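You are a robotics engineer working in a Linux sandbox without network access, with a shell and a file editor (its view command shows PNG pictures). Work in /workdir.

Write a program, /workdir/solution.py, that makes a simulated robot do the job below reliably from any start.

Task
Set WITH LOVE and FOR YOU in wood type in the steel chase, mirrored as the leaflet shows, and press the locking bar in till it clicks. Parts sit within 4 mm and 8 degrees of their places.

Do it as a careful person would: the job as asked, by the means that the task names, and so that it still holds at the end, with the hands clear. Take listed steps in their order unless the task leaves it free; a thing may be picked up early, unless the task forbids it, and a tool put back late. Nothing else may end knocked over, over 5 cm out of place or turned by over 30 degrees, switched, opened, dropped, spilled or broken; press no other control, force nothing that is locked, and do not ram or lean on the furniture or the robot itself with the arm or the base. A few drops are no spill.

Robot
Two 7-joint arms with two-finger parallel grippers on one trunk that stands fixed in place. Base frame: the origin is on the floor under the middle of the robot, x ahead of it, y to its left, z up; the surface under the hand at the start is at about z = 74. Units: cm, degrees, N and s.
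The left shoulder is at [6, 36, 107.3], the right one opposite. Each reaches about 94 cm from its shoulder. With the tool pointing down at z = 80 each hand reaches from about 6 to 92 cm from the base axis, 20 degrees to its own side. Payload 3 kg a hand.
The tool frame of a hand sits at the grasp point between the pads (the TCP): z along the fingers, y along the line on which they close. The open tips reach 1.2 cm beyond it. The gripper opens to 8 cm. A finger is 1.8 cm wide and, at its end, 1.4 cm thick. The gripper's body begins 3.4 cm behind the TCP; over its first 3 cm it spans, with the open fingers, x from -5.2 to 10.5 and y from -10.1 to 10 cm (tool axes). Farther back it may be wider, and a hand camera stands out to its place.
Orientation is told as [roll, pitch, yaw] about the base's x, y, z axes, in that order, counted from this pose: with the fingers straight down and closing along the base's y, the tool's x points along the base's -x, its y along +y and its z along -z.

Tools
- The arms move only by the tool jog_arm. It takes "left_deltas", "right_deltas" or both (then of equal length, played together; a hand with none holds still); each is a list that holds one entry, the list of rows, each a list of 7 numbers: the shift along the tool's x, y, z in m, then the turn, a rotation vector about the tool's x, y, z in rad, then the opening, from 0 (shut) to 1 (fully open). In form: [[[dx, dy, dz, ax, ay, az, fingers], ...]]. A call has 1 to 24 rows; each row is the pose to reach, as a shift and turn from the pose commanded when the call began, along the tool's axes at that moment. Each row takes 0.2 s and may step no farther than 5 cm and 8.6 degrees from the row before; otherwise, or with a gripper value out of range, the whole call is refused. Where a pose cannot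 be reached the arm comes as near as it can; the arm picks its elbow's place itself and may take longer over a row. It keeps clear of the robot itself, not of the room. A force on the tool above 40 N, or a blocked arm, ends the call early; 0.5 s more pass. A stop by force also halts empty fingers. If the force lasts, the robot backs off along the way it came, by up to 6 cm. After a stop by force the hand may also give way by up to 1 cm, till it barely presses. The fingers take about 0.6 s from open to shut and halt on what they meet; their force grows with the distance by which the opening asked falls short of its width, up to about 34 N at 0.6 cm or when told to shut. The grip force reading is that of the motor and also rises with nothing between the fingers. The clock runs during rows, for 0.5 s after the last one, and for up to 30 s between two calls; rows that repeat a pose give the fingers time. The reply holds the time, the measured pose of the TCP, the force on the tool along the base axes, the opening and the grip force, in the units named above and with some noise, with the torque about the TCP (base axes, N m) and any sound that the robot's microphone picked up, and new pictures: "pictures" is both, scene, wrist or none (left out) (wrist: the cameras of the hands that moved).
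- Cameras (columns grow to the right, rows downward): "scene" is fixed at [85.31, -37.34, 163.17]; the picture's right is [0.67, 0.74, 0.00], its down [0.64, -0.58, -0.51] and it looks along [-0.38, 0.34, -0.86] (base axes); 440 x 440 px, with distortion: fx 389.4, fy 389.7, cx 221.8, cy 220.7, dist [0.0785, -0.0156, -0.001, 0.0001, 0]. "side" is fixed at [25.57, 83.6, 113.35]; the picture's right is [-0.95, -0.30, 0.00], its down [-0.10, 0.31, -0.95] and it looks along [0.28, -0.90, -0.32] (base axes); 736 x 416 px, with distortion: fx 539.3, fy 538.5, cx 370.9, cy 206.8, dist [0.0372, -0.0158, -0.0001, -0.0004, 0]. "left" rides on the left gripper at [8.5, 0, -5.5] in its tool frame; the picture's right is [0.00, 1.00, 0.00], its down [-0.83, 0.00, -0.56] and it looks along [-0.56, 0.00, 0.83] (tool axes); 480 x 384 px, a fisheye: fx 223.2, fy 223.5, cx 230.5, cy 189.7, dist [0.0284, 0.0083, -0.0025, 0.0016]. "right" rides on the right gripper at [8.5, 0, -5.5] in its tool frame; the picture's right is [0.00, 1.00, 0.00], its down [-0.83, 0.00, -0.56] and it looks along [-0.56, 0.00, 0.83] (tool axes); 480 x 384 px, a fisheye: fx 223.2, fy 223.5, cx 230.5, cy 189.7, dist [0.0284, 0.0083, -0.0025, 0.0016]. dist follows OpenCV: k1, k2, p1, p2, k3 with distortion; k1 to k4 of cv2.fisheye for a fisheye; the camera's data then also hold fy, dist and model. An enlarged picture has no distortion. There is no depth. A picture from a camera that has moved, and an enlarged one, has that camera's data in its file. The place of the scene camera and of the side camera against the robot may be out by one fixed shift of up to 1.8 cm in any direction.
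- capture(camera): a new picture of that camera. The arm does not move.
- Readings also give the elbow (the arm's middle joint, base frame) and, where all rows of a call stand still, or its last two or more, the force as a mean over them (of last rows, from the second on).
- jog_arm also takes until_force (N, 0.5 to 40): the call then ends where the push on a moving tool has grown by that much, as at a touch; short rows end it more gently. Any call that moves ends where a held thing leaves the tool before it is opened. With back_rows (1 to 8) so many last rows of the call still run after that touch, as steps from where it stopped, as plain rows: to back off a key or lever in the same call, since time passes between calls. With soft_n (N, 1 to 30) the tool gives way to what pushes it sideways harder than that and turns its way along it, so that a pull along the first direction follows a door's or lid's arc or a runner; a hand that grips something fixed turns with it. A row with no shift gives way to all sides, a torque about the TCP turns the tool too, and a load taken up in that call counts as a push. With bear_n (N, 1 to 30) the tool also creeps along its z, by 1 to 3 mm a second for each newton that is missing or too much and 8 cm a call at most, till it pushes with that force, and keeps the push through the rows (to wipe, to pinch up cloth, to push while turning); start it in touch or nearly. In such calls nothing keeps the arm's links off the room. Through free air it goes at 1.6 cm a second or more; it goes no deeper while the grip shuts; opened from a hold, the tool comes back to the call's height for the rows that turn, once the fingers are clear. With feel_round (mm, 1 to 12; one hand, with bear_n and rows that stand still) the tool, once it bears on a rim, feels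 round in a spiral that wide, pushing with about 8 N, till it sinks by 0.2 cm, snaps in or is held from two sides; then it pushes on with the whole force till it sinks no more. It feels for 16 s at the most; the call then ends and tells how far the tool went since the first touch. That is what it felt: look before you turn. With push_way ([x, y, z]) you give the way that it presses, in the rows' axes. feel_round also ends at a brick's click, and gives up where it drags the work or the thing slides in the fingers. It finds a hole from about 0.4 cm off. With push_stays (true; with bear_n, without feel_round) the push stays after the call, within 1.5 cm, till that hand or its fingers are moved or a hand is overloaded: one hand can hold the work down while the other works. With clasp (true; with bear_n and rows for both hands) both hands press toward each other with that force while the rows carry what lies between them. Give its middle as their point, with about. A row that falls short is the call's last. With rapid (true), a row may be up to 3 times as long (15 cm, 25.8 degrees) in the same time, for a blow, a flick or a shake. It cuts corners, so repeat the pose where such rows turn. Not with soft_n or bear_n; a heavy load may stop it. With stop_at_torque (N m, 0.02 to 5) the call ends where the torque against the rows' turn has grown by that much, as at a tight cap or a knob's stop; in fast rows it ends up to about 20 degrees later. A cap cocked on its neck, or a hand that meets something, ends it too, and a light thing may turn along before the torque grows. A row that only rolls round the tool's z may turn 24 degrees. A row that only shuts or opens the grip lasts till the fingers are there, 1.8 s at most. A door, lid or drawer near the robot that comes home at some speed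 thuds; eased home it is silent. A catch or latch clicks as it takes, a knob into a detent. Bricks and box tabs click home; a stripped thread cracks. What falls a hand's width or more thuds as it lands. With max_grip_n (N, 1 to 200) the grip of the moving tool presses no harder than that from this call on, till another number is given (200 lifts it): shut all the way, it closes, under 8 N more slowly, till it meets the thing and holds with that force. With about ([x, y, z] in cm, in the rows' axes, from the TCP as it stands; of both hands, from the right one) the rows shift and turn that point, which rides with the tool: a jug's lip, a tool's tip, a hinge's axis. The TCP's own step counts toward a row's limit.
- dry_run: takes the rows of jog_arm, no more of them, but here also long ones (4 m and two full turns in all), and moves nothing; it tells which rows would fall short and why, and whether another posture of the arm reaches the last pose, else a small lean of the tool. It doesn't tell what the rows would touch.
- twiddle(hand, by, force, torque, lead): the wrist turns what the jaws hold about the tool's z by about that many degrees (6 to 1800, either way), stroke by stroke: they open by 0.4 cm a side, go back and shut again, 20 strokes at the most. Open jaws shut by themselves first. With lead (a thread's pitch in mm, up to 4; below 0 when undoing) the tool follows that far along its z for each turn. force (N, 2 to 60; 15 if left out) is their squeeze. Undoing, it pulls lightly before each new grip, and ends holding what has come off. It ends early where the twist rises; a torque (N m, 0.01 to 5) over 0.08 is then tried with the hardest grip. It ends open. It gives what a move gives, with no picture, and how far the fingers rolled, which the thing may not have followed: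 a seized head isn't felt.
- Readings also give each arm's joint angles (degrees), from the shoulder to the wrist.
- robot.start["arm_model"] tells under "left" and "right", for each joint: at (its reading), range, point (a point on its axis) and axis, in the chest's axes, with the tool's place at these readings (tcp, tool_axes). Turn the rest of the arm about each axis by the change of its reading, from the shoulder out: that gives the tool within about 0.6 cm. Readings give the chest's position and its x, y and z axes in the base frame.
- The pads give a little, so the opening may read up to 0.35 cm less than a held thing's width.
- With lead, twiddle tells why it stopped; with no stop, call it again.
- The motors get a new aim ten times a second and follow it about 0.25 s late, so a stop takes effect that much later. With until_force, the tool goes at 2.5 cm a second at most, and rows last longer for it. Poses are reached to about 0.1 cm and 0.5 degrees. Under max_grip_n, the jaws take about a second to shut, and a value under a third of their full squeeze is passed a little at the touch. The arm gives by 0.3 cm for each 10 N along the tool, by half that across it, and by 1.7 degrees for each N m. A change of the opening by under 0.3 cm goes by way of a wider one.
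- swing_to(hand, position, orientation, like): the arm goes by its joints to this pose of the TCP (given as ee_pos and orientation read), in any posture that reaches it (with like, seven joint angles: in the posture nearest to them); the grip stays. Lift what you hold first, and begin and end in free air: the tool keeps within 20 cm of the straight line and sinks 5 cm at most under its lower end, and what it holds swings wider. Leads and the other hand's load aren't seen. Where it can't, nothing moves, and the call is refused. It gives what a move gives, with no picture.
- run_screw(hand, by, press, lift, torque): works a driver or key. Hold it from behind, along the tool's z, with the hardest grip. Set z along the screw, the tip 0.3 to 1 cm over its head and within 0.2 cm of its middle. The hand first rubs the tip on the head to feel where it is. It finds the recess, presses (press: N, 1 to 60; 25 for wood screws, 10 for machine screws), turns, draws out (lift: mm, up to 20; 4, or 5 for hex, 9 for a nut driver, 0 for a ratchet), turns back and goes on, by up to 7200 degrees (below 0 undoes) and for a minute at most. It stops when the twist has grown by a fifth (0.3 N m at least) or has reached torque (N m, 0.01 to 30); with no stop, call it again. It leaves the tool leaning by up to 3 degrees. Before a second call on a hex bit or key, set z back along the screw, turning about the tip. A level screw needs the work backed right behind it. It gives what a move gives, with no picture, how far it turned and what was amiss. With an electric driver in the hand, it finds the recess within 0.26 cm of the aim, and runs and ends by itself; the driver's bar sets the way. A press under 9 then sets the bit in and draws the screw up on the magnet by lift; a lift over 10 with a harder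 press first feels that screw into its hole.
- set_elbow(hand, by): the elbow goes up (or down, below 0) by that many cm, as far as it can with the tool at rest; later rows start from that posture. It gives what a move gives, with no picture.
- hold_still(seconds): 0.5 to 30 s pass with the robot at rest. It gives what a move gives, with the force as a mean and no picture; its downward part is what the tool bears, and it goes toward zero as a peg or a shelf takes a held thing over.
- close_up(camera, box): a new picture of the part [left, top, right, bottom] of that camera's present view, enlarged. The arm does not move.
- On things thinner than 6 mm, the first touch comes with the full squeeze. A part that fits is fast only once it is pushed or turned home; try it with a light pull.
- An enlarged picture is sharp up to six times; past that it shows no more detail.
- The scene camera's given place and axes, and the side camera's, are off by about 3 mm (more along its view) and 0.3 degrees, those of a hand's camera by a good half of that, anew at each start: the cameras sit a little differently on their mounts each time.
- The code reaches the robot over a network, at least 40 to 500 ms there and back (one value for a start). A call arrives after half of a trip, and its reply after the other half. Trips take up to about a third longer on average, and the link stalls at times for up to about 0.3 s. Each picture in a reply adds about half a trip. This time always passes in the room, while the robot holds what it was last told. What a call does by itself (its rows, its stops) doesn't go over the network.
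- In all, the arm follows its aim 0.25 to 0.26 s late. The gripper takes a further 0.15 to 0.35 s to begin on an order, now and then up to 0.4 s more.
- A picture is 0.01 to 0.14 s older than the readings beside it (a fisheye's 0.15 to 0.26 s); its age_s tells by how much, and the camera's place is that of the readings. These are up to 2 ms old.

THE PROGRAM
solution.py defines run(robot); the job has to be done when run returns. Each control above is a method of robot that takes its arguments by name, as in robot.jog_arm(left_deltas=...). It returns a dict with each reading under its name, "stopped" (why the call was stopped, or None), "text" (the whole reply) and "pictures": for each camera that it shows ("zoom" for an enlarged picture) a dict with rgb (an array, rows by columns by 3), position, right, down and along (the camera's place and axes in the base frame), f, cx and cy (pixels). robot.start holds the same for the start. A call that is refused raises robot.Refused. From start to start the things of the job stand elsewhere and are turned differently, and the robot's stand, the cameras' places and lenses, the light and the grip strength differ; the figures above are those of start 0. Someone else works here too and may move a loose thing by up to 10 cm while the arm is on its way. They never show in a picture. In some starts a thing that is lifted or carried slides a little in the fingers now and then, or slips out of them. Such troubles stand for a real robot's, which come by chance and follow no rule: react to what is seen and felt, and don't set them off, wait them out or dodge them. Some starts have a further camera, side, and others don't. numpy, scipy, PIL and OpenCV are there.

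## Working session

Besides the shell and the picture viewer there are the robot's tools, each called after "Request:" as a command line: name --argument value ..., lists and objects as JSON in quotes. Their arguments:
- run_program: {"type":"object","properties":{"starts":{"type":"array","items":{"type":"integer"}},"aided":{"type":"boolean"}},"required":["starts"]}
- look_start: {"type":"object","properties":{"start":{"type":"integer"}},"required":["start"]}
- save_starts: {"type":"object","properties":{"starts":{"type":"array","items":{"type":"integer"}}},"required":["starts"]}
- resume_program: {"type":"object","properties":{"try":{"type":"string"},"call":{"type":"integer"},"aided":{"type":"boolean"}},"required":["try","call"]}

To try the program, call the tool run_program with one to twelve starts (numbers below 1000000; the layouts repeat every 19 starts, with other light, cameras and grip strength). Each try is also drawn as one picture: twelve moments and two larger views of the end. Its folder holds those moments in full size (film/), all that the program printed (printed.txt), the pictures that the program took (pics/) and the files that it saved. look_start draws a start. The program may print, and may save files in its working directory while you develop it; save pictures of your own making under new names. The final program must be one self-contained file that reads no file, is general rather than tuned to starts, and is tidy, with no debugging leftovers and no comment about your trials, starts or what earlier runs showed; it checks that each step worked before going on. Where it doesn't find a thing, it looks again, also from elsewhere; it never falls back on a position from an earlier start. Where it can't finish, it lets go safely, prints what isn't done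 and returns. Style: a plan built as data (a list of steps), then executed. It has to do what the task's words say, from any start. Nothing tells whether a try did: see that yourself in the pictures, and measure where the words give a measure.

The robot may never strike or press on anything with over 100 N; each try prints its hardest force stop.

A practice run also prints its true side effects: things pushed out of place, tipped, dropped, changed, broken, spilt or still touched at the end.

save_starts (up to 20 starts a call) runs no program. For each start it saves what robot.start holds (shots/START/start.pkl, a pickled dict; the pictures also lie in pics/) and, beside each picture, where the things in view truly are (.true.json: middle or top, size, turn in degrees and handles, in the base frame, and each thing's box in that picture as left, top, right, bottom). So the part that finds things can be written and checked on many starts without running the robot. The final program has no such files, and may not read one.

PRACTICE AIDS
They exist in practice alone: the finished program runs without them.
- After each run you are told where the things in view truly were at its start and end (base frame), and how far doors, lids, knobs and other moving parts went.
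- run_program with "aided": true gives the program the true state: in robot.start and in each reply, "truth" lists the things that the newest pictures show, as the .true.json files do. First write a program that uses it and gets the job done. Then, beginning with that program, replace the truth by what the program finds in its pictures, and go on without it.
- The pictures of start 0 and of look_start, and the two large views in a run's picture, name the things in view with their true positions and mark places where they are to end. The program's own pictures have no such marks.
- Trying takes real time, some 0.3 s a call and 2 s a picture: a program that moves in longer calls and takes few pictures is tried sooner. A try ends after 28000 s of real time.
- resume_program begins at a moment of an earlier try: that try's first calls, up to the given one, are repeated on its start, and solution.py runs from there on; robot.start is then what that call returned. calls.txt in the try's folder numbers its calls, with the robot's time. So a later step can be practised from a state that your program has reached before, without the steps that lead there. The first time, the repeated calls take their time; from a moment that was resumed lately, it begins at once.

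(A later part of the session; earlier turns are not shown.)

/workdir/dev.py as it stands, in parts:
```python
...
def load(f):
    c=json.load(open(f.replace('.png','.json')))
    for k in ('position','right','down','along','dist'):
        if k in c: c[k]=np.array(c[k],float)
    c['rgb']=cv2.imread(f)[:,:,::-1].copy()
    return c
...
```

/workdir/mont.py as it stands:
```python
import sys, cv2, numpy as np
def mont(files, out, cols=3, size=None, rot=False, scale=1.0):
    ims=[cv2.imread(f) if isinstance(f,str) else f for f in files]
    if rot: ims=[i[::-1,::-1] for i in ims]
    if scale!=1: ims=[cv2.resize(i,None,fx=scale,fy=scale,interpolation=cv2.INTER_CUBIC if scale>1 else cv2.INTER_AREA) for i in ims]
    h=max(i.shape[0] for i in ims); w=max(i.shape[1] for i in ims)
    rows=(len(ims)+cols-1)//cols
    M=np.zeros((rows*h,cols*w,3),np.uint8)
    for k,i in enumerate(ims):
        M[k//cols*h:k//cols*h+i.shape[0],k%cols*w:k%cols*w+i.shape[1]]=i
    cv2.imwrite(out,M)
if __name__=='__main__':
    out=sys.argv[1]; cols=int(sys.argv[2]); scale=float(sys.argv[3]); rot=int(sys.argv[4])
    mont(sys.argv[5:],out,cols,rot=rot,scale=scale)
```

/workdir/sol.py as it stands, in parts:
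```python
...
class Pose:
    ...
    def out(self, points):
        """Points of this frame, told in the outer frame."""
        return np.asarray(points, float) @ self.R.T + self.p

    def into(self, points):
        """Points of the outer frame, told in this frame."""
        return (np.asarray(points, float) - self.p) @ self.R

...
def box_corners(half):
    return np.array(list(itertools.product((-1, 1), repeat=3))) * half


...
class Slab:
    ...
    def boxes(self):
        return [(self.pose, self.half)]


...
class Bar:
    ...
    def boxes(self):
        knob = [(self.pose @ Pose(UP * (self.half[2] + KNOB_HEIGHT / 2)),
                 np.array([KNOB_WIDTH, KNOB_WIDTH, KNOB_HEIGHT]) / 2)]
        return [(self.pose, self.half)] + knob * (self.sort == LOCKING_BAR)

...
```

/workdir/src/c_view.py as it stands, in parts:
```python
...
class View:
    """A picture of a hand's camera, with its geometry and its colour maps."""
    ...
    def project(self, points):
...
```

```bash
cd /workdir; cut -c1-260 runs/009_start0/log.txt | head -50; tail -22 runs/009_start0/calls.txt | cut -c1-220; echo; cut -c1-230 runs/009_start2/log.txt | head -90
```

```text
[   0    0.0] > find_fixtures
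[   5    7.5] chase [63.   0.5 76.1] yaw0.0 lean0.0 roll0.0 leaflet slab@[ 90.44 -28.14  91.76] [22.5 12.   2. ] x[ 0.56 -0.01  0.83]
[   5    7.5] > measure_chase
[  19   21.5]    dry left hand would fall short: row 1 (row 1: the arm would meet the other arm; short by 9.7 cm and 2.0 degrees; no clear posture reaches the last pose from here)
[  20   21.5]    dry left hand would fall short: row 1 (row 1: the arm would meet the other arm; short by 8.0 cm and 2.0 degrees; no clear posture reaches the last pose from here)
[  21   21.5]    dry left hand would fall short: row 1 (row 1: the arm would meet the other arm; short by 9.9 cm and 3.0 degrees; no clear posture reaches the last pose from here)
[  22   21.5]    dry left hand would fall short: row 1 (row 1: the arm would meet the other arm; short by 7.1 cm and 2.0 degrees; no clear posture reaches the last pose from here; it does with the tool turned by [-24.0, -
[  23   21.5]    dry left hand would fall short: row 2 (row 2: the arm would meet the other arm; short by 8.0 cm and 15.0 degrees; no clear posture reaches the last pose from here; it does with the tool turned by [-30.0, 
[  24   21.5]    dry left hand would fall short: row 2 (row 2: the arm would meet the other arm; short by 6.2 cm and 12.0 degrees; no clear posture reaches the last pose from here; it does with the tool turned by [-30.0, 
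[  25   21.5]    dry left hand would fall short: row 2 (row 2: the arm would meet the other arm; short by 5.3 cm and 11.0 degrees; no clear posture reaches the last pose from here; it does with the tool turned by [-30.0, 
[  26   21.5]    dry left hand would fall short: row 2 (row 2: the arm would meet the other arm; short by 4.9 cm and 11.0 degrees; no clear posture reaches the last pose from here; it does with the tool turned by [-21.0, 
[  27   21.5]    dry left hand would fall short: row 2 (row 2: the arm would meet the other arm; short by 15.5 cm and 30.0 degrees; no clear posture reaches the last pose from here)
[  28   21.5]    dry left hand would fall short: row 2 (row 2: the arm would meet the other arm; short by 13.7 cm and 28.0 degrees; no clear posture reaches the last pose from here)
[  29   21.5]    dry left hand would fall short: row 2 (row 2: the arm would meet the other arm; short by 13.5 cm and 28.0 degrees; no clear posture reaches the last pose from here; it does with the tool turned by [30.0, 
[  30   21.5]    dry left hand would fall short: row 2 (row 2: the arm would meet the other arm; short by 12.9 cm and 28.0 degrees; no clear posture reaches the last pose from here)
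[  31   21.5]    dry left hand would fall short: row 3 (row 3: the arm would meet the other arm; short by 13.9 cm and 46.0 degrees; no clear posture reaches the last pose from here)
[  32   21.5]    dry left hand would fall short: row 3 (row 3: the arm would meet the other arm; short by 12.4 cm and 43.0 degrees; no clear posture reaches the last pose from here)
[  33   21.5]    dry left hand would fall short: row 3 (row 3: the arm would meet the other arm; short by 10.0 cm and 35.0 degrees; no clear posture reaches the last pose from here; it does with the tool turned by [-17.0,
[  34   21.5]    dry left hand would fall short: row 3 (row 3: the arm would meet the other arm; short by 7.0 cm and 25.0 degrees; no clear posture reaches the last pose from here; it does with the tool turned by [-17.0, 
[  34   21.5] chase [63.25  0.57 76.23] 0.06328202922840599 [(array([0., 0., 0.]), array([0., 0., 0.])), (array([ 0.05, -0.03,  0.36]), array([ 0.08,  0.05, -0.04]))]
[  34   21.5] > survey
[  78   63.7]  > study space@[ 64.46 -32.82  74.83] tilt90 yaw61.1
[  92  104.1]  = [space@[ 64.48 -32.85  74.83] tilt90 yaw-74.3] mf 0.05
[  92  104.1]  > study slab@[ 45.25 -15.43  75.53] [1.5 1.5 1.4] x[1. 0. 0.]
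[ 104  118.4]  = [L@[ 45.56 -15.23  76.04] tilt0 yaw111.9] mf 0.05
[ 104  118.4]  > study slab@[ 82.5  -10.93  75.53] [1.5 1.5 1.4] x[1. 0. 0.]
[ 107  123.5]  ! study the right hand did not get where it was sent
[ 107  123.5] ! survey the right hand did not get where it was sent
[ 108  126.2]   jog {} [ 38.08  41.87 102.33] [ 0.1 -0.3 -0.1] F [-0.4 -1.9  0.2] w 7.99 stopped in row 2 (right hand): the force on the tool passed its limit at 66 N (the reading
[ 108  126.2] Traceback (most recent call last):
  File "solution.py", line 1795, in run
    try: _run(_Proxy(robot))
         ~~~~^^^^^^^^^^^^^^^
  File "solution.py", line 1690, in run
    setter.go(hand, hand.park)
    ~~~~~~~~~^^^^^^^^^^^^^^^^^
  File "solution.py", line 1293, in go
    if hand.move(*route) > 0.5 and hand.move(goal) > 0.5:
       ~~~~~~~~~^^^^^^^^
  File "solution.py", line 962, in move
    raise Trouble(f'the {self.name} hand was stopped on its way')
<run_path>.Trouble: the left hand was stopped on its way

[ 108  126.2] cpu 26.516778158999998
87 97.4 s dry_run
88 100.5 s jog_arm
89 100.8 s close_up
90 101.0 s dry_run
91 104.1 s jog_arm
92 104.3 s close_up
93 105.3 s dry_run
94 107.4 s jog_arm
95 107.6 s close_up
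96 108.1 s dry_run
97 111.2 s jog_arm
98 111.4 s close_up
99 111.7 s dry_run
100 114.8 s jog_arm
101 115.0 s close_up
102 115.3 s dry_run
103 118.4 s jog_arm
104 118.7 s close_up
105 119.6 s dry_run
106 122.4 s jog_arm
107 123.5 s jog_arm
108 126.2 s jog_arm

[   0    0.0] > find_fixtures
[   5    7.5] chase [52.75 -4.75 76.1 ] yaw0.0 lean0.0 roll0.0 leaflet slab@[79.16 -3.35 90.37] [22.5 35.5  2. ] x[ 0.63 -0.06  0.78]
[   5    7.5] > measure_chase
[  19   21.7]    dry left hand would fall short: row 1 (row 1: the arm would meet the other arm; short by 11.1 cm and 4.0 degrees; no clear posture reaches the last pose from here)
[  20   21.7]    dry left hand would fall short: row 1 (row 1: the arm would meet the other arm; short by 8.6 cm and 2.0 degrees; no clear posture reaches the last pose from here; it does with the tool turned by [-24.0, -
[  21   21.7]    dry left hand would fall short: row 1 (row 1: the arm would meet the other arm; short by 6.7 cm and 2.0 degrees; no clear posture reaches the last pose from here)
[  22   21.7]    dry left hand would fall short: row 1 (row 1: the arm would meet the other arm; short by 6.5 cm and 1.0 degrees; no clear posture reaches the last pose from here; it does with the tool turned by [-24.0, -
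[  23   21.7]    dry left hand would fall short: row 2 (row 2: the arm would meet the other arm; short by 7.7 cm and 15.0 degrees; no clear posture reaches the last pose from here)
[  24   21.7]    dry left hand would fall short: row 2 (row 2: the arm would meet the other arm; short by 6.7 cm and 13.0 degrees; no clear posture reaches the last pose from here; it does with the tool turned by [-30.0, 
[  25   21.7]    dry left hand would fall short: row 2 (row 2: the arm would meet the other arm; short by 5.6 cm and 11.0 degrees; no clear posture reaches the last pose from here)
[  26   21.7]    dry left hand would fall short: row 2 (row 2: the arm would meet the other arm; short by 4.6 cm and 9.0 degrees; no clear posture reaches the last pose from here; it does with the tool turned by [-21.0, -
[  27   21.7]    dry left hand would fall short: row 2 (row 2: the arm would meet the other arm; short by 15.9 cm and 31.0 degrees; no clear posture reaches the last pose from here)
[  28   21.7]    dry left hand would fall short: row 2 (row 2: the arm would meet the other arm; short by 15.1 cm and 29.0 degrees; no clear posture reaches the last pose from here)
[  29   21.7]    dry left hand would fall short: row 2 (row 2: the arm would meet the other arm; short by 13.9 cm and 27.0 degrees; no clear posture reaches the last pose from here)
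[  30   21.7]    dry left hand would fall short: row 2 (row 2: the arm would meet the other arm; short by 12.4 cm and 24.0 degrees; no clear posture reaches the last pose from here)
[  31   21.7]    dry left hand would fall short: row 3 (row 3: the arm would meet the other arm; short by 13.0 cm and 43.0 degrees; no clear posture reaches the last pose from here)
[  32   21.7]    dry left hand would fall short: row 3 (row 3: the arm would meet the other arm; short by 12.9 cm and 43.0 degrees; no clear posture reaches the last pose from here; it does with the tool turned by [-17.0,
[  33   21.7]    dry left hand would fall short: row 3 (row 3: the arm would meet the other arm; short by 11.6 cm and 40.0 degrees; no clear posture reaches the last pose from here; it does with the tool turned by [-17.0,
[  34   21.7]    dry left hand would fall short: row 3 (row 3: the arm would meet the other arm; short by 8.2 cm and 28.0 degrees; no clear posture reaches the last pose from here; it does with the tool turned by [-17.0, 
[  34   21.7] chase [53.26 -4.51 76.2 ] -0.1216879727409063 [(array([0., 0., 0.]), array([0., 0., 0.])), (array([0.03, 0.18, 0.02]), array([-0.01,  0.1 ,  0.1 ]))]
[  34   21.7] > survey
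[  68   60.6]  > study A@[ 52.83 -20.15  76.06] tilt0 yaw-87.4 rivV(1)
[  82   98.7]  = [A@[ 52.84 -20.12  76.06] tilt0 yaw-87.8] mf 0.06
[  82   98.7]  > study E@[ 32.56 -10.4   75.35] tilt90 yaw100.8 rivF(1),L(1),F(1),E(1),L(1)
[  95  114.3]  = [E@[ 32.53 -10.41  75.35] tilt90 yaw99.9] mf 0.06
[  95  114.3]  > study slab@[33.26 -1.26 75.5 ] [1.5 1.5 1.4] x[1. 0. 0.]
[  96  114.3]     dry left hand would fall short: row 1 (row 1: the arm would meet the other arm; short by 10.3 cm and 8.0 degrees; no clear posture reaches the last pose from here)
[  97  114.3]     dry left hand would fall short: row 1 (row 1: the arm would meet the other arm; short by 0.6 cm and 0.0 degrees; no clear posture reaches the last pose from here; it does with the tool turned by [-30.0, 5
[  98  114.3]     dry left hand would fall short: row 1 (row 1: joint 1, 7 at its end (1 is at the shoulder); short by 2.5 cm and 3.0 degrees; no clear posture reaches the last pose from here; it does with the tool turned 
[  99  114.3]     dry left hand would fall short: row 1 (row 1: the arm would meet the other arm; short by 10.7 cm and 5.0 degrees; no clear posture reaches the last pose from here; it does with the tool turned by [-26.0, 
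[ 100  114.3]     dry left hand would fall short: row 1 (row 1: the arm would meet the other arm; short by 0.8 cm and 0.0 degrees; no clear posture reaches the last pose from here; it does with the tool turned by [-14.0, -
[ 101  114.3]     dry left hand would fall short: row 1 (row 1: the arm would meet the other arm; short by 10.4 cm and 9.0 degrees; no clear posture reaches the last pose from here)
[ 102  114.3]     dry left hand would fall short: row 1 (row 1: the arm would meet the other arm; short by 6.6 cm and 5.0 degrees; no clear posture reaches the last pose from here)
[ 103  114.3]     dry left hand would fall short: row 1 (row 1: the arm would meet the other arm; short by 8.1 cm and 10.0 degrees; no clear posture reaches the last pose from here)
[ 104  114.3]     dry left hand would fall short: row 1 (row 1: the arm would meet the other arm; short by 11.5 cm and 5.0 degrees; no clear posture reaches the last pose from here)
[ 105  114.3]     dry left hand would fall short: row 1 (row 1: the arm would meet the other arm; short by 3.5 cm and 1.0 degrees; no clear posture reaches the last pose from here; it does with the tool turned by [-29.0, -
[ 106  114.3]     dry left hand would fall short: row 1 (row 1: the arm would meet the other arm; short by 15.0 cm and 13.0 degrees; no clear posture reaches the last pose from here)
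[ 107  114.3]     dry left hand would fall short: row 1 (row 1: the arm would meet the other arm; short by 6.7 cm and 6.0 degrees; no clear posture reaches the last pose from here)
[ 108  114.3]     dry left hand would fall short: row 1 (row 1: the arm would meet the other arm; short by 8.2 cm and 11.0 degrees; no clear posture reaches the last pose from here; it does with the tool turned by [-6.0, 2
[ 109  114.3]     dry left hand would fall short: row 1 (row 1: the arm would meet the other arm; short by 12.5 cm and 6.0 degrees; no clear posture reaches the last pose from here)
[ 110  114.3]     dry left hand would fall short: row 1 (row 1: the arm would meet the other arm; short by 4.4 cm and 2.0 degrees; no clear posture reaches the last pose from here)
[ 120  132.0]  = [W@[36.44 -3.73 74.9 ] tilt162 yaw52.8 rivW(1); W@[37.49  0.05 75.57] tilt154 yaw82.4 rivW(1)] mf 0.26
[ 120  132.0]  > study slab@[35.76 10.99 75.5 ] [1.5 1.5 1.4] x[1. 0. 0.]
[ 132  150.8]  = [W@[36.59  9.62 75.92] tilt149 yaw121.9 rivW(1); W@[38.5  15.31 76.04] tilt160 yaw79.2 rivW(1); W@[36.88 12.66 74.77] tilt151 yaw163.7 rivW(1)] mf 0.27
[ 132  150.8]  > study slab@[49.26 15.74 76.4 ] [1.5 1.5 1.4] x[1. 0. 0.]
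[ 144  170.9]  = [W@[52.14 19.54 75.69] tilt158 yaw166.9 rivW(1); W@[52.29 15.51 76.42] tilt163 yaw135.3 rivW(1); W@[48.22 18.35 77.57] tilt161 yaw106.1 rivW(1); W@[49.1  12.72 77.28] tilt179 yaw28.6 rivW(1); W@[46.81 15.97 76.49]
[ 144  170.9]  > study slab@[41.26 17.49 75.5 ] [1.5 1.5 1.4] x[1. 0. 0.]
[ 156  190.7]  = [W@[38.52 20.19 76.07] tilt159 yaw-86.3 rivW(1); W@[41.46 14.31 76.19] tilt153 yaw110.4 rivW(1); W@[43.   18.75 76.88] tilt152 yaw-59.5 rivW(1); W@[37.79 17.59 75.52] tilt118 yaw-32.7 rivW(1); W@[43.45 14.95 76.81
[ 156  190.7]  > study slab@[48.76 18.49 76.4 ] [1.5 1.5 1.4] x[1. 0. 0.]
[ 168  211.9]  = [W@[45.42 21.29 77.27] tilt165 yaw81.0 rivW(1); W@[50.09 22.   76.56] tilt145 yaw2.8 rivW(1),W(1); W@[46.2  18.77 76.25] tilt90 yaw58.2 rivW(1)] mf 0.05
[ 168  211.9]  > study slab@[40.51 20.24 75.5 ] [1.5 1.5 1.4] x[1. 0. 0.]
[ 180  226.5]  = [W@[40.93 24.14 75.72] tilt155 yaw115.0 rivW(1); W@[42.03 20.36 75.29] tilt95 yaw43.0; W@[37.49 24.54 74.81] tilt134 yaw53.0 rivW(1),W(-0),W(-0); W@[38.81 22.74 75.97] tilt114 yaw16.6 rivW(1)] mf 0.10
[ 180  226.5]  > study slab@[59.01 21.49 76.4 ] [1.5 1.5 1.4] x[1. 0. 0.]
[ 192  242.7]  = [W@[55.99 19.31 77.  ] tilt168 yaw138.6 rivW(1); W@[58.72 20.68 76.5 ] tilt175 yaw92.5 rivW(1); W@[55.4  24.24 76.02] tilt135 yaw117.5 rivW(1); W@[56.58 21.6  76.1 ] tilt83 yaw28.5 rivW(1),W(1)] mf 0.27
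[ 192  242.7]  > study slab@[59.01 23.99 76.4 ] [1.5 1.5 1.4] x[1. 0. 0.]
[ 204  264.9]  = [] mf 0.23
[ 204  264.9]  > study slab@[46.26 25.49 76.4 ] [1.5 1.5 1.4] x[1. 0. 0.]
[ 216  288.2]  = [W@[43.75 26.21 76.38] tilt150 yaw-140.8 rivW(1); W@[47.44 23.94 76.49] tilt133 yaw4.0 rivW(1); W@[43.8  22.87 76.06] tilt180 yaw18.5 rivW(1),W(0); W@[46.33 25.86 75.98] tilt83 yaw179.0] mf 0.35
[ 216  288.2]  > study slab@[58.26 26.49 76.4 ] [1.5 1.5 1.4] x[1. 0. 0.]
[ 228  310.7]  = [] mf 0.36
[ 228  310.7]  > study slab@[61.01 27.24 75.5 ] [1.5 1.5 1.4] x[1. 0. 0.]
[ 240  331.3]  = [] mf 0.38
[ 240  331.3]  > study slab@[40.51 27.74 75.5 ] [1.5 1.5 1.4] x[1. 0. 0.]
[ 252  349.4]  = [W@[39.14 28.85 75.18] tilt166 yaw114.3 rivW(1); W@[41.   30.16 74.83] tilt158 yaw-13.4 rivW(1); W@[42.43 27.37 74.59] tilt92 yaw-135.7 rivW(1)] mf 0.27
[ 252  349.4]  > study slab@[46.26 28.49 75.5 ] [1.5 1.5 1.4] x[1. 0. 0.]
[ 264  369.4]  = [] mf 0.28
[ 264  369.4]  > study slab@[54.26 28.74 75.5 ] [1.5 1.5 1.4] x[1. 0. 0.]
[ 276  388.3]  = [] mf 0.28
[ 276  388.3]  > study slab@[40.01 30.74 75.5 ] [1.5 1.5 1.4] x[1. 0. 0.]
[ 288  411.2]  = [] mf 0.49
[ 288  411.2]  > study slab@[55.26 31.24 75.5 ] [1.5 1.5 1.4] x[1. 0. 0.]
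[ 300  430.8]  = [] mf 0.37
[ 300  430.8]  > study slab@[46.76 31.24 75.5 ] [1.5 1.5 1.4] x[1. 0. 0.]
[ 312  451.3]  = [] mf 0.37
[ 312  451.3]  > study slab@[57.51 32.74 75.5 ] [1.5 1.5 1.4] x[1. 0. 0.]
[ 324  467.2]  = [] mf 0.40
[ 324  467.2]  > study slab@[40.01 33.24 75.5 ] [1.5 1.5 1.4] x[1. 0. 0.]
[ 336  491.5]  = [] mf 0.35
[ 336  491.5] mat slab@[53.06 -4.49 74.55] [10.25 31.04  0.45] x[ 1. -0. -0.]
[ 336  491.5]      locking bar@[31.78 17.37 74.56] tilt2 yaw86.5
[ 336  491.5]      spacing bar@[42.86 -4.45 75.6 ] tilt0 yaw90.8
[ 336  491.5]      O@[ 43.06 -19.31  76.06] tilt0 yaw175.1
[ 336  491.5]      L@[38.19 -3.81 76.01] tilt2 yaw135.1
[ 336  491.5]      S@[ 52.88 -26.    76.06] tilt0 yaw-83.9
[ 336  491.5]      space@[ 55.92 -35.15  76.  ] tilt0 yaw64.7
[ 336  491.5]      V@[ 31.57 -23.59  75.16] tilt0 yaw-22.3
[ 336  491.5]      heart@[ 36.57 -20.1   76.02] tilt1 yaw-45.9
[ 336  491.5]      F@[ 33.68 -38.14  75.16] tilt0 yaw67.0
[ 336  491.5]      T@[ 62.32 -32.86  76.06] tilt0 yaw136.2
[ 336  491.5]      I@[32.73 -3.05 75.16] tilt0 yaw170.9
```

View /workdir/runs/009_start0/film.png

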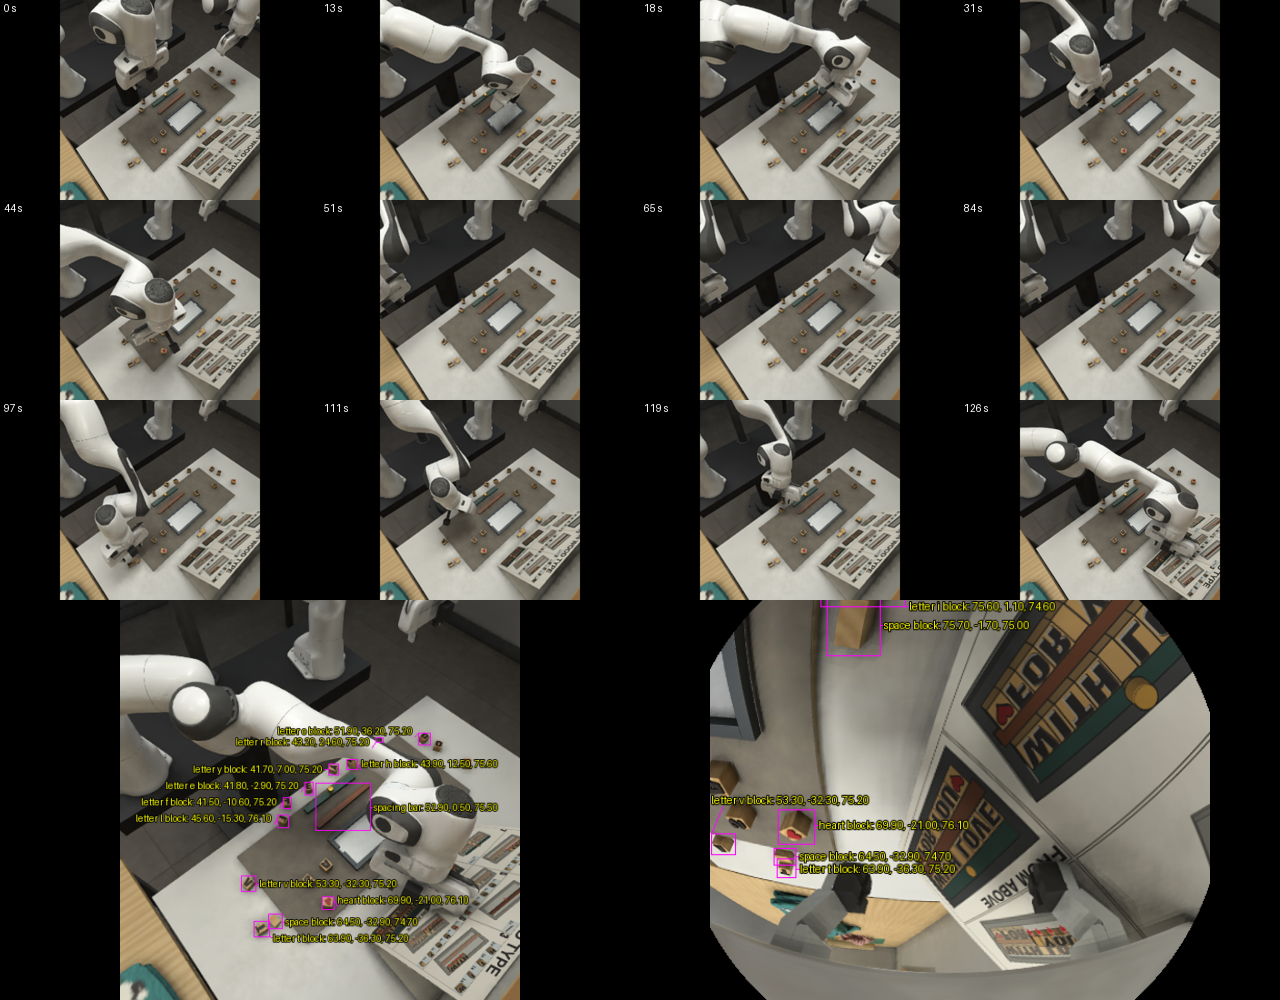

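```bash
cd /workdir; python3 - <<'E'
from dev import *
fs=[f'runs/009_start{s}/pics/{k:03d}_right.png' for k in (3,5) for s in (0,2,3)]
mont(fs,'w/m.png',3,scale=1.3)
E
grep -A22 "STEP 0" runs/009_start2/log.txt | cut -c1-250; grep -v dry runs/009_start3/log.txt | head -5 | cut -c1-250;  grep -v dry runs/009_start3/log.txt | grep -B6 -m1 '! ' | cut -c1-250
```

```text
[ 336  491.5] ==== STEP 0 spacing bar [-0.94  0.  ]
[ 337  491.5] > pick left spacing bar@[42.86 -4.45 75.6 ] tilt0 yaw90.8 take [42.85 -3.45 76.5 ] yaw-89.2 lean-0.1 roll0.0 open2.2 leave [52.32 -3.51 76.8 ] yaw-90.1 lean-0.0 roll0.0
[ 338  501.5]  > confirm left spacing bar@[42.86 -4.45 75.6 ] tilt0 yaw90.8
[ 339  501.5]  = True spacing bar@[42.77 -4.6  75.6 ] tilt0 yaw90.7 in chase [-10.5   -0.11  -0.6 ] mf 0.09
[ 342  507.2]    jog {'until_force': 3.0} [42.73 -3.78 76.39] [  0.4   0.1 -89.2] F [-0.4  0.3  0.2] w 2.06 
[ 350  516.7] in hand: moved [ 0.1  -0.03  1.23] [-0.01 -2.42  0.01] w 1.52 mf 0.4 0.3783783783783784
[ 354  524.7]   jog {'until_force': 3.0} [52.4  -3.79 77.99] [  0.    2.3 -90.2] F [ 0.2 -0.5  0.9] w 1.52 stopped in row 17 (left hand): the force on the tool changed by as much as was asked; the 
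[ 355  525.6] wiggle from -0.03 at [ 0.05 -0.06 -0.03]
[ 355  525.6] wiggle -> True [ 0.05 -0.06 -0.03]
[ 359  530.8] > confirm left spacing bar@[52.37 -4.57 75.87] tilt0 yaw89.8
[ 360  530.8] = True spacing bar@[52.25 -4.63 75.9 ] tilt0 yaw89.7 in chase [-1.01 -0.12 -0.3 ] mf 0.09
[ 360  530.8] ==== STEP 1 W [ 1.34 -7.66]
[ 360  530.8] > stage W@[42.03 20.36 75.29] tilt95 yaw43.0
[ 360  530.8] ! stage there is no way to take hold of the W
[ 360  530.8] > clear_hands
[ 360  530.8] > survey
[ 381  586.4]  > study slab@[55.26 31.24 75.5 ] [1.5 1.5 1.4] x[1. 0. 0.]
[ 395  608.3]  = [W@[54.29 28.57 75.24] tilt156 yaw77.7 rivW(1)] mf 0.42
[ 395  608.3] mat slab@[53.06 -4.49 74.55] [10.25 31.04  0.45] x[ 1. -0. -0.]
[ 395  608.3]      locking bar@[31.78 17.37 74.56] tilt2 yaw86.5
[ 395  608.3]      O@[ 43.06 -19.31  76.06] tilt0 yaw175.1
[ 395  608.3]      L@[38.19 -3.81 76.01] tilt2 yaw135.1
[ 395  608.3]      S@[ 52.88 -26.    76.06] tilt0 yaw-83.9
[   0    0.0] > find_fixtures
[   5    7.2] chase [48.    0.25 76.1 ] yaw0.0 lean0.0 roll0.0 leaflet slab@[76.13 -1.18 91.39] [22.5  36.75  2.  ] x[ 0.58 -0.01  0.82]
[   5    7.2] > measure_chase
[  34   18.4] chase [48.35  0.54 76.11] -0.12766870812883702 [(array([0., 0., 0.]), array([0., 0., 0.])), (array([ 0.15, -0.25,  0.19]), array([-0.14,  0.  ,  0.24]))]
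[  34   18.4] > survey
[ 448  274.3]      slab@[35.1  27.54 75.41] [1.5 1.5 1.4] x[1. 0. 0.]
[ 448  274.3]      slab@[33.35 25.54 75.41] [1.5 1.5 1.4] x[1. 0. 0.]
[ 448  274.3]      slab@[37.35 25.54 75.41] [1.5 1.5 1.4] x[1. 0. 0.]
[ 448  274.3]      slab@[34.6  31.04 75.41] [1.5 1.5 1.4] x[1. 0. 0.]
[ 448  274.3] ==== STEP 0 spacing bar [-0.94  0.  ]
[ 449  274.3] > pick right spacing bar@[37.93  0.24 75.51] tilt0 yaw90.8 take [37.94 -0.76 76.41] yaw-269.2 lean0.1 roll-0.0 open3.2 leave [47.4  -0.46 76.71] yaw89.9 lean0.0 roll-0.0
[ 451  294.1] ! pick the left hand did not get where it was sent[ WARN:0@0.554] global loadsave.cpp:275 findDecoder imread_('runs/009_start0/pics/005_right.png'): can't open/read file: check file path/integrity
[ WARN:0@0.555] global loadsave.cpp:275 findDecoder imread_('runs/009_start2/pics/005_right.png'): can't open/read file: check file path/integrity
[ WARN:0@0.555] global loadsave.cpp:275 findDecoder imread_('runs/009_start3/pics/005_right.png'): can't open/read file: check file path/integrity
Traceback (most recent call last):
  File "<stdin>", line 3, in <module>
  File "/workdir/mont.py", line 5, in mont
    if scale!=1: ims=[cv2.resize(i,None,fx=scale,fy=scale,interpolation=cv2.INTER_CUBIC if scale>1 else cv2.INTER_AREA) for i in ims]
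                      ~~~~~~~~~~^^^^^^^^^^^^^^^^^^^^^^^^^^^^^^^^^^^^^^^^^^^^^^^^^^^^^^^^^^^^^^^^^^^^^^^^^^^^^^^^^^^^^^^
cv2.error: OpenCV(4.12.0) /io/opencv/modules/imgproc/src/resize.cpp:4208: error: (-215:Assertion failed) !ssize.empty() in function 'resize'
```

View /workdir/w/m.png

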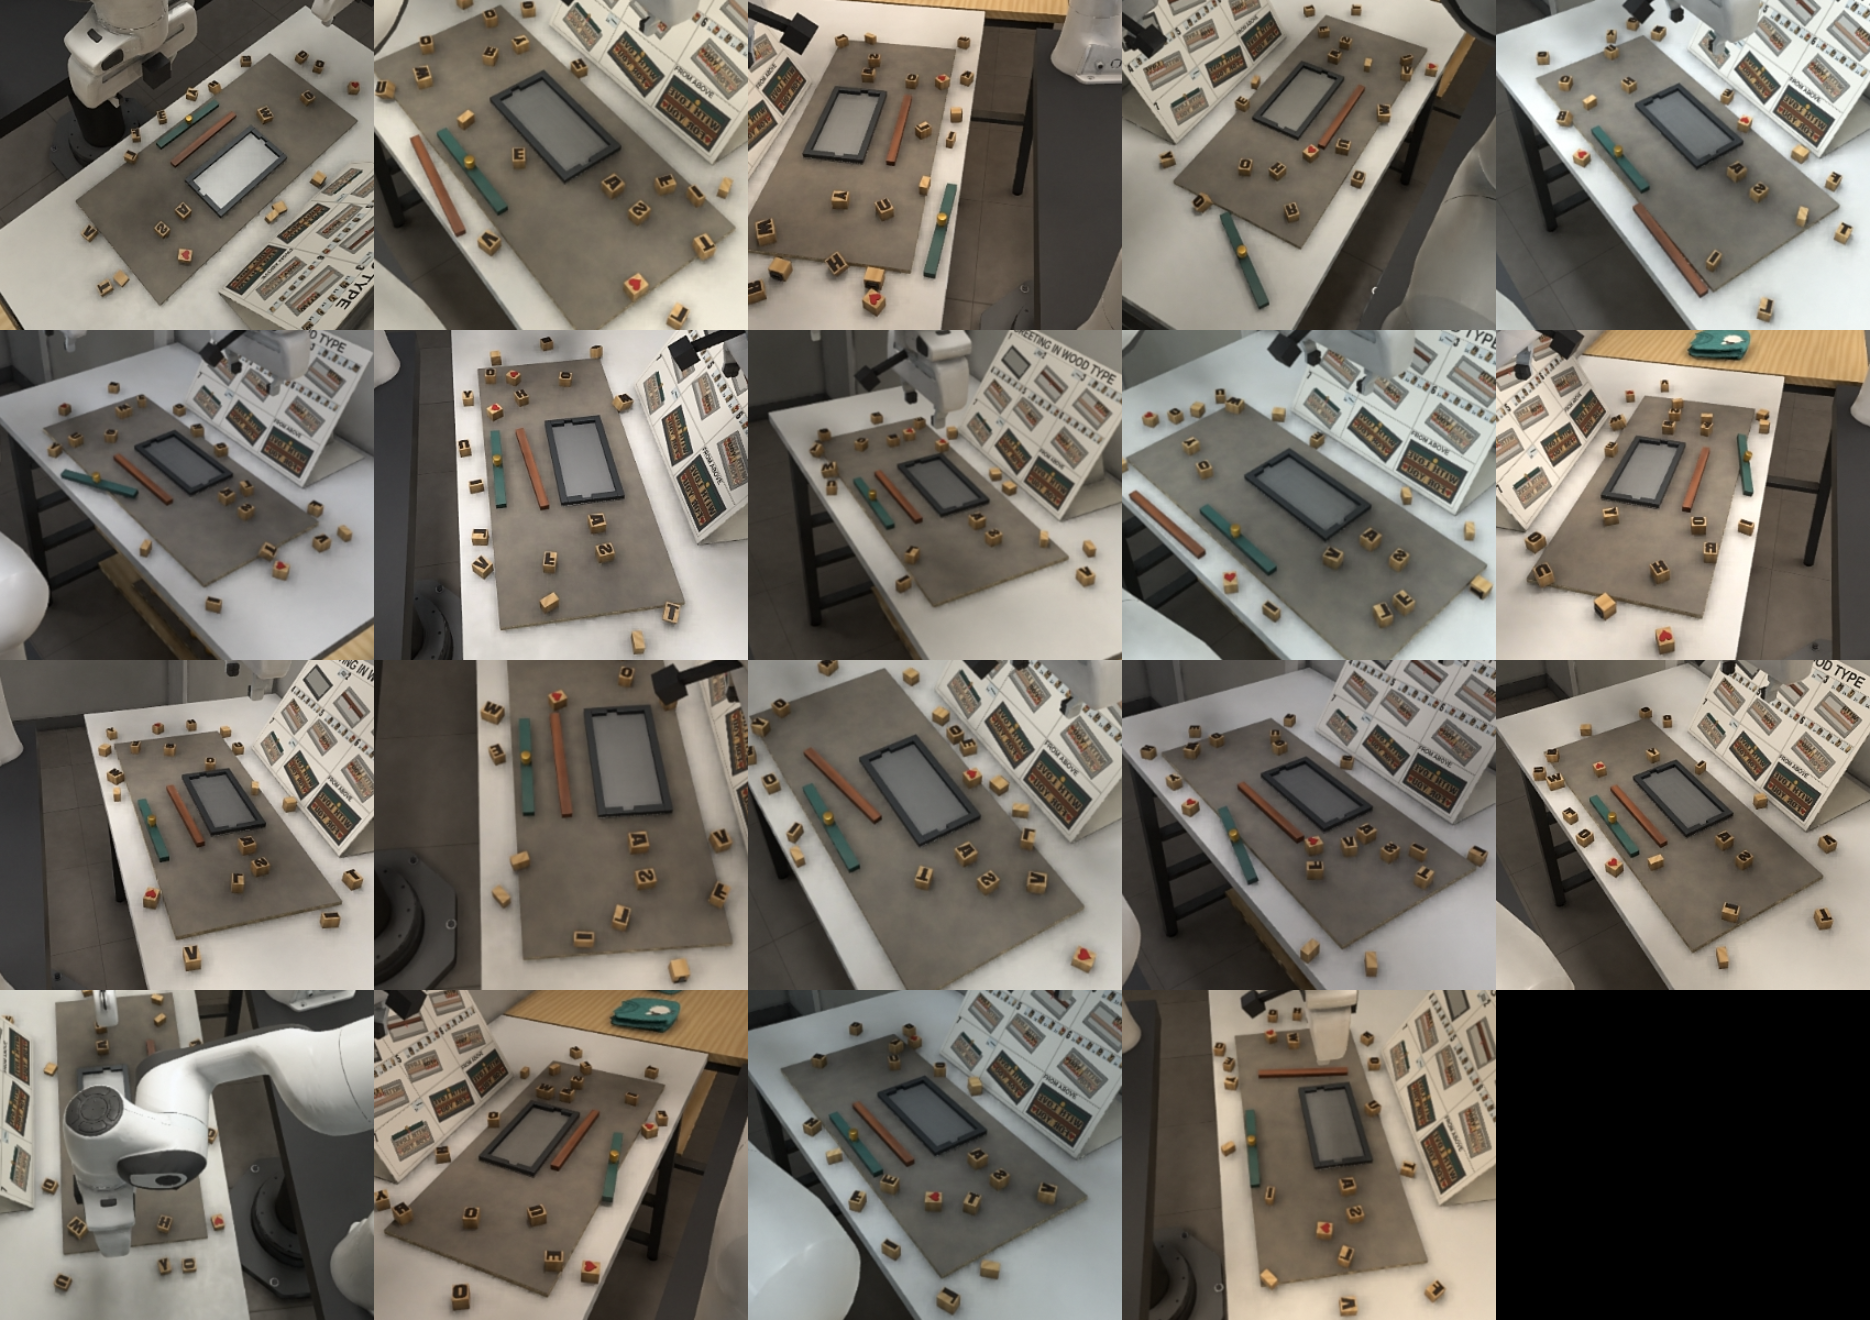

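```bash
cd /workdir; ls runs/009_start2/pics | grep png | head -12 | tr '\n' ' '; head -12 runs/009_start2/calls.txt; ls runs/009_start2/pics | grep png | wc -l; ls runs/009_start2/pics | grep png | tail -3; python3 - <<'E'
import pickle
st,rec=pickle.load(open('runs/009_start2/rec.pkl','rb'))
print(len(rec),sum(len(r[2]['pictures']) for r in rec), sum(r[0]!='dry_run' for r in rec))
print(rec[0][2]['text'])
E
```

```text
000_left.png 000_right.png 000_scene.png 000_side.png 003_right.png 006_right.png 009_right.png 010_zoom.png 014_zoom.png 018_zoom.png 021_zoom.png 043_right.png 1 2.3 s jog_arm
2 4.2 s jog_arm
3 4.4 s capture
4 7.5 s jog_arm
5 7.7 s capture
6 9.9 s dry_run
7 12.0 s jog_arm
8 12.2 s capture
9 12.6 s close_up
10 12.9 s dry_run
11 15.8 s jog_arm
12 16.0 s close_up
143
496_right.png
499_right.png
502_right.png
461 139 305
t: 2.3
left_ee_pos: [37.77, 42.08, 102.35]
left_orientation: [0.0, -0.1, 0.0]
left_wrist_force: [-0.5, -0.5, -0.2]
left_torque: [0.05, -0.01, 0.04]
left_gripper_width: 7.99
left_gripper_force: 0.1
left_joint angles: [-3.5, -38.6, -7.5, 161.5, -5.5, 56.9, -6.3]
left_elbow: [-7.61, 36.38, 136.97]
right_ee_pos: [57.98, -19.77, 107.28]
right_orientation: [0.0, 0.0, 0.1]
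right_wrist_force: [-0.2, -0.7, -0.3]
right_torque: [-0.02, 0.0, -0.01]
right_gripper_width: 8.02
right_gripper_force: 0.0
right_joint angles: [13.2, -0.5, 4.1, 118.9, 0.0, 61.6, 17.2]
right_elbow: [13.67, -33.43, 138.84]
left joints allow a turn about the tool's z of: [250.0, -180.0]
chest position: [-0.02, -0.02, 107.28]
chest axes: [[1.0, 0.0002, 0.0], [-0.0002, 1.0, 0.0], [0.0, 0.0, 1.0]]
```

```bash
cd /workdir; cat >> dev.py <<'E'

def recorded(run):
    """start, list of (name, kwargs, reply) with picture files attached; call n is rec[n-1-offset]"""
    import pickle
    st,rec=pickle.load(open(f'runs/{run}/rec.pkl','rb'))
    fs=sorted((f for f in glob.glob(f'runs/{run}/pics/*.png') if '/000_' not in f),key=lambda f:int(f.split('/')[-1].split('_')[0]))
    ps=[p for r in rec for p in r[2]['pictures'].values()]
    for p,f in zip(ps[::-1],fs[::-1]): p['file']=f
    for k,p in st['pictures'].items(): p['rgb']=np.zeros((384,480,3),np.uint8)
    return st,rec
def rgb(p):
    p['rgb']=cv2.imread(p['file'])[:,:,::-1].copy(); return p
def rich(o):
    import sol
    if isinstance(o, dict) and '__c' in o:
        d = {k: rich(v) for k, v in o.items() if k != '__c'}
        if o['__c'] == 'HandState': return d
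        x = object.__new__(getattr(sol,o['__c'])); x.__dict__.update(d); return x
    if isinstance(o, (list, tuple)): return type(o)(rich(v) for v in o)
    return o
def state(run,k):
    import pickle
    s=pickle.load(open(f'runs/{run}/state{k:02d}.pkl' if k!='end' else f'runs/{run}/state_end.pkl','rb'))
    return s['n'],rich(s['bench']),{h['name']:h for h in rich(s['hands'])}
class Run:
    def __init__(s,run,k='end'):
        s.st,s.rec=recorded(run); n,s.bench,s.hands=state(run,k); s.off=state(run,'end')[0]-len(s.rec)
    def call(s,n): return s.rec[n-1-s.off]
    def pics(s,a,b): return [n for n in range(a,b+1) if s.call(n)[2]['pictures']]
    def reading(s,n):
        while 'left_ee_pos' not in s.call(n)[2]: n-=1
        return s.call(n)[2]
    def file(s,n): return list(s.call(n)[2]['pictures'].values())[0]['file']
    def view(s,n):
        import sol
        name,kw,rep=s.call(n); h=kw['camera']
        return sol.View(rgb(list(rep['pictures'].values())[0]),s.hands[h]['eye'],s.reading(n)[h+'_gripper_width'])
def draw(v,things,k=1):
    im=cv2.resize(v.rgb[:,:,::-1],None,fx=k,fy=k,interpolation=cv2.INTER_CUBIC)
    import sol,itertools
    for t in things:
        for pose,half in t.boxes():
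            C=pose.out(sol.box_corners(half))
            if v.pose.into(C)[:,2].min()<1: continue
            for i,j in itertools.combinations(range(8),2):
                if bin(i^j).count('1')==1:
                    U=(v.project(np.linspace(C[i],C[j],12))+.5)*k-.5
                    cv2.polylines(im,[np.round(U.clip(-3000,3000)*16).astype(np.int32)],False,(0,255,0),1,cv2.LINE_AA,4)
    return im
E
python3 - <<'E'
from dev import *
R=[Run(f'009_start{s}') for s in (0,2,3)]
r=R[1]
mont([r.file(n) for n in (3,5) for r in R]+[R[1].file(339),R[1].file(350),R[1].file(360)],'w/m.png',3,scale=1.1)
E
```

```text
(no output)
```

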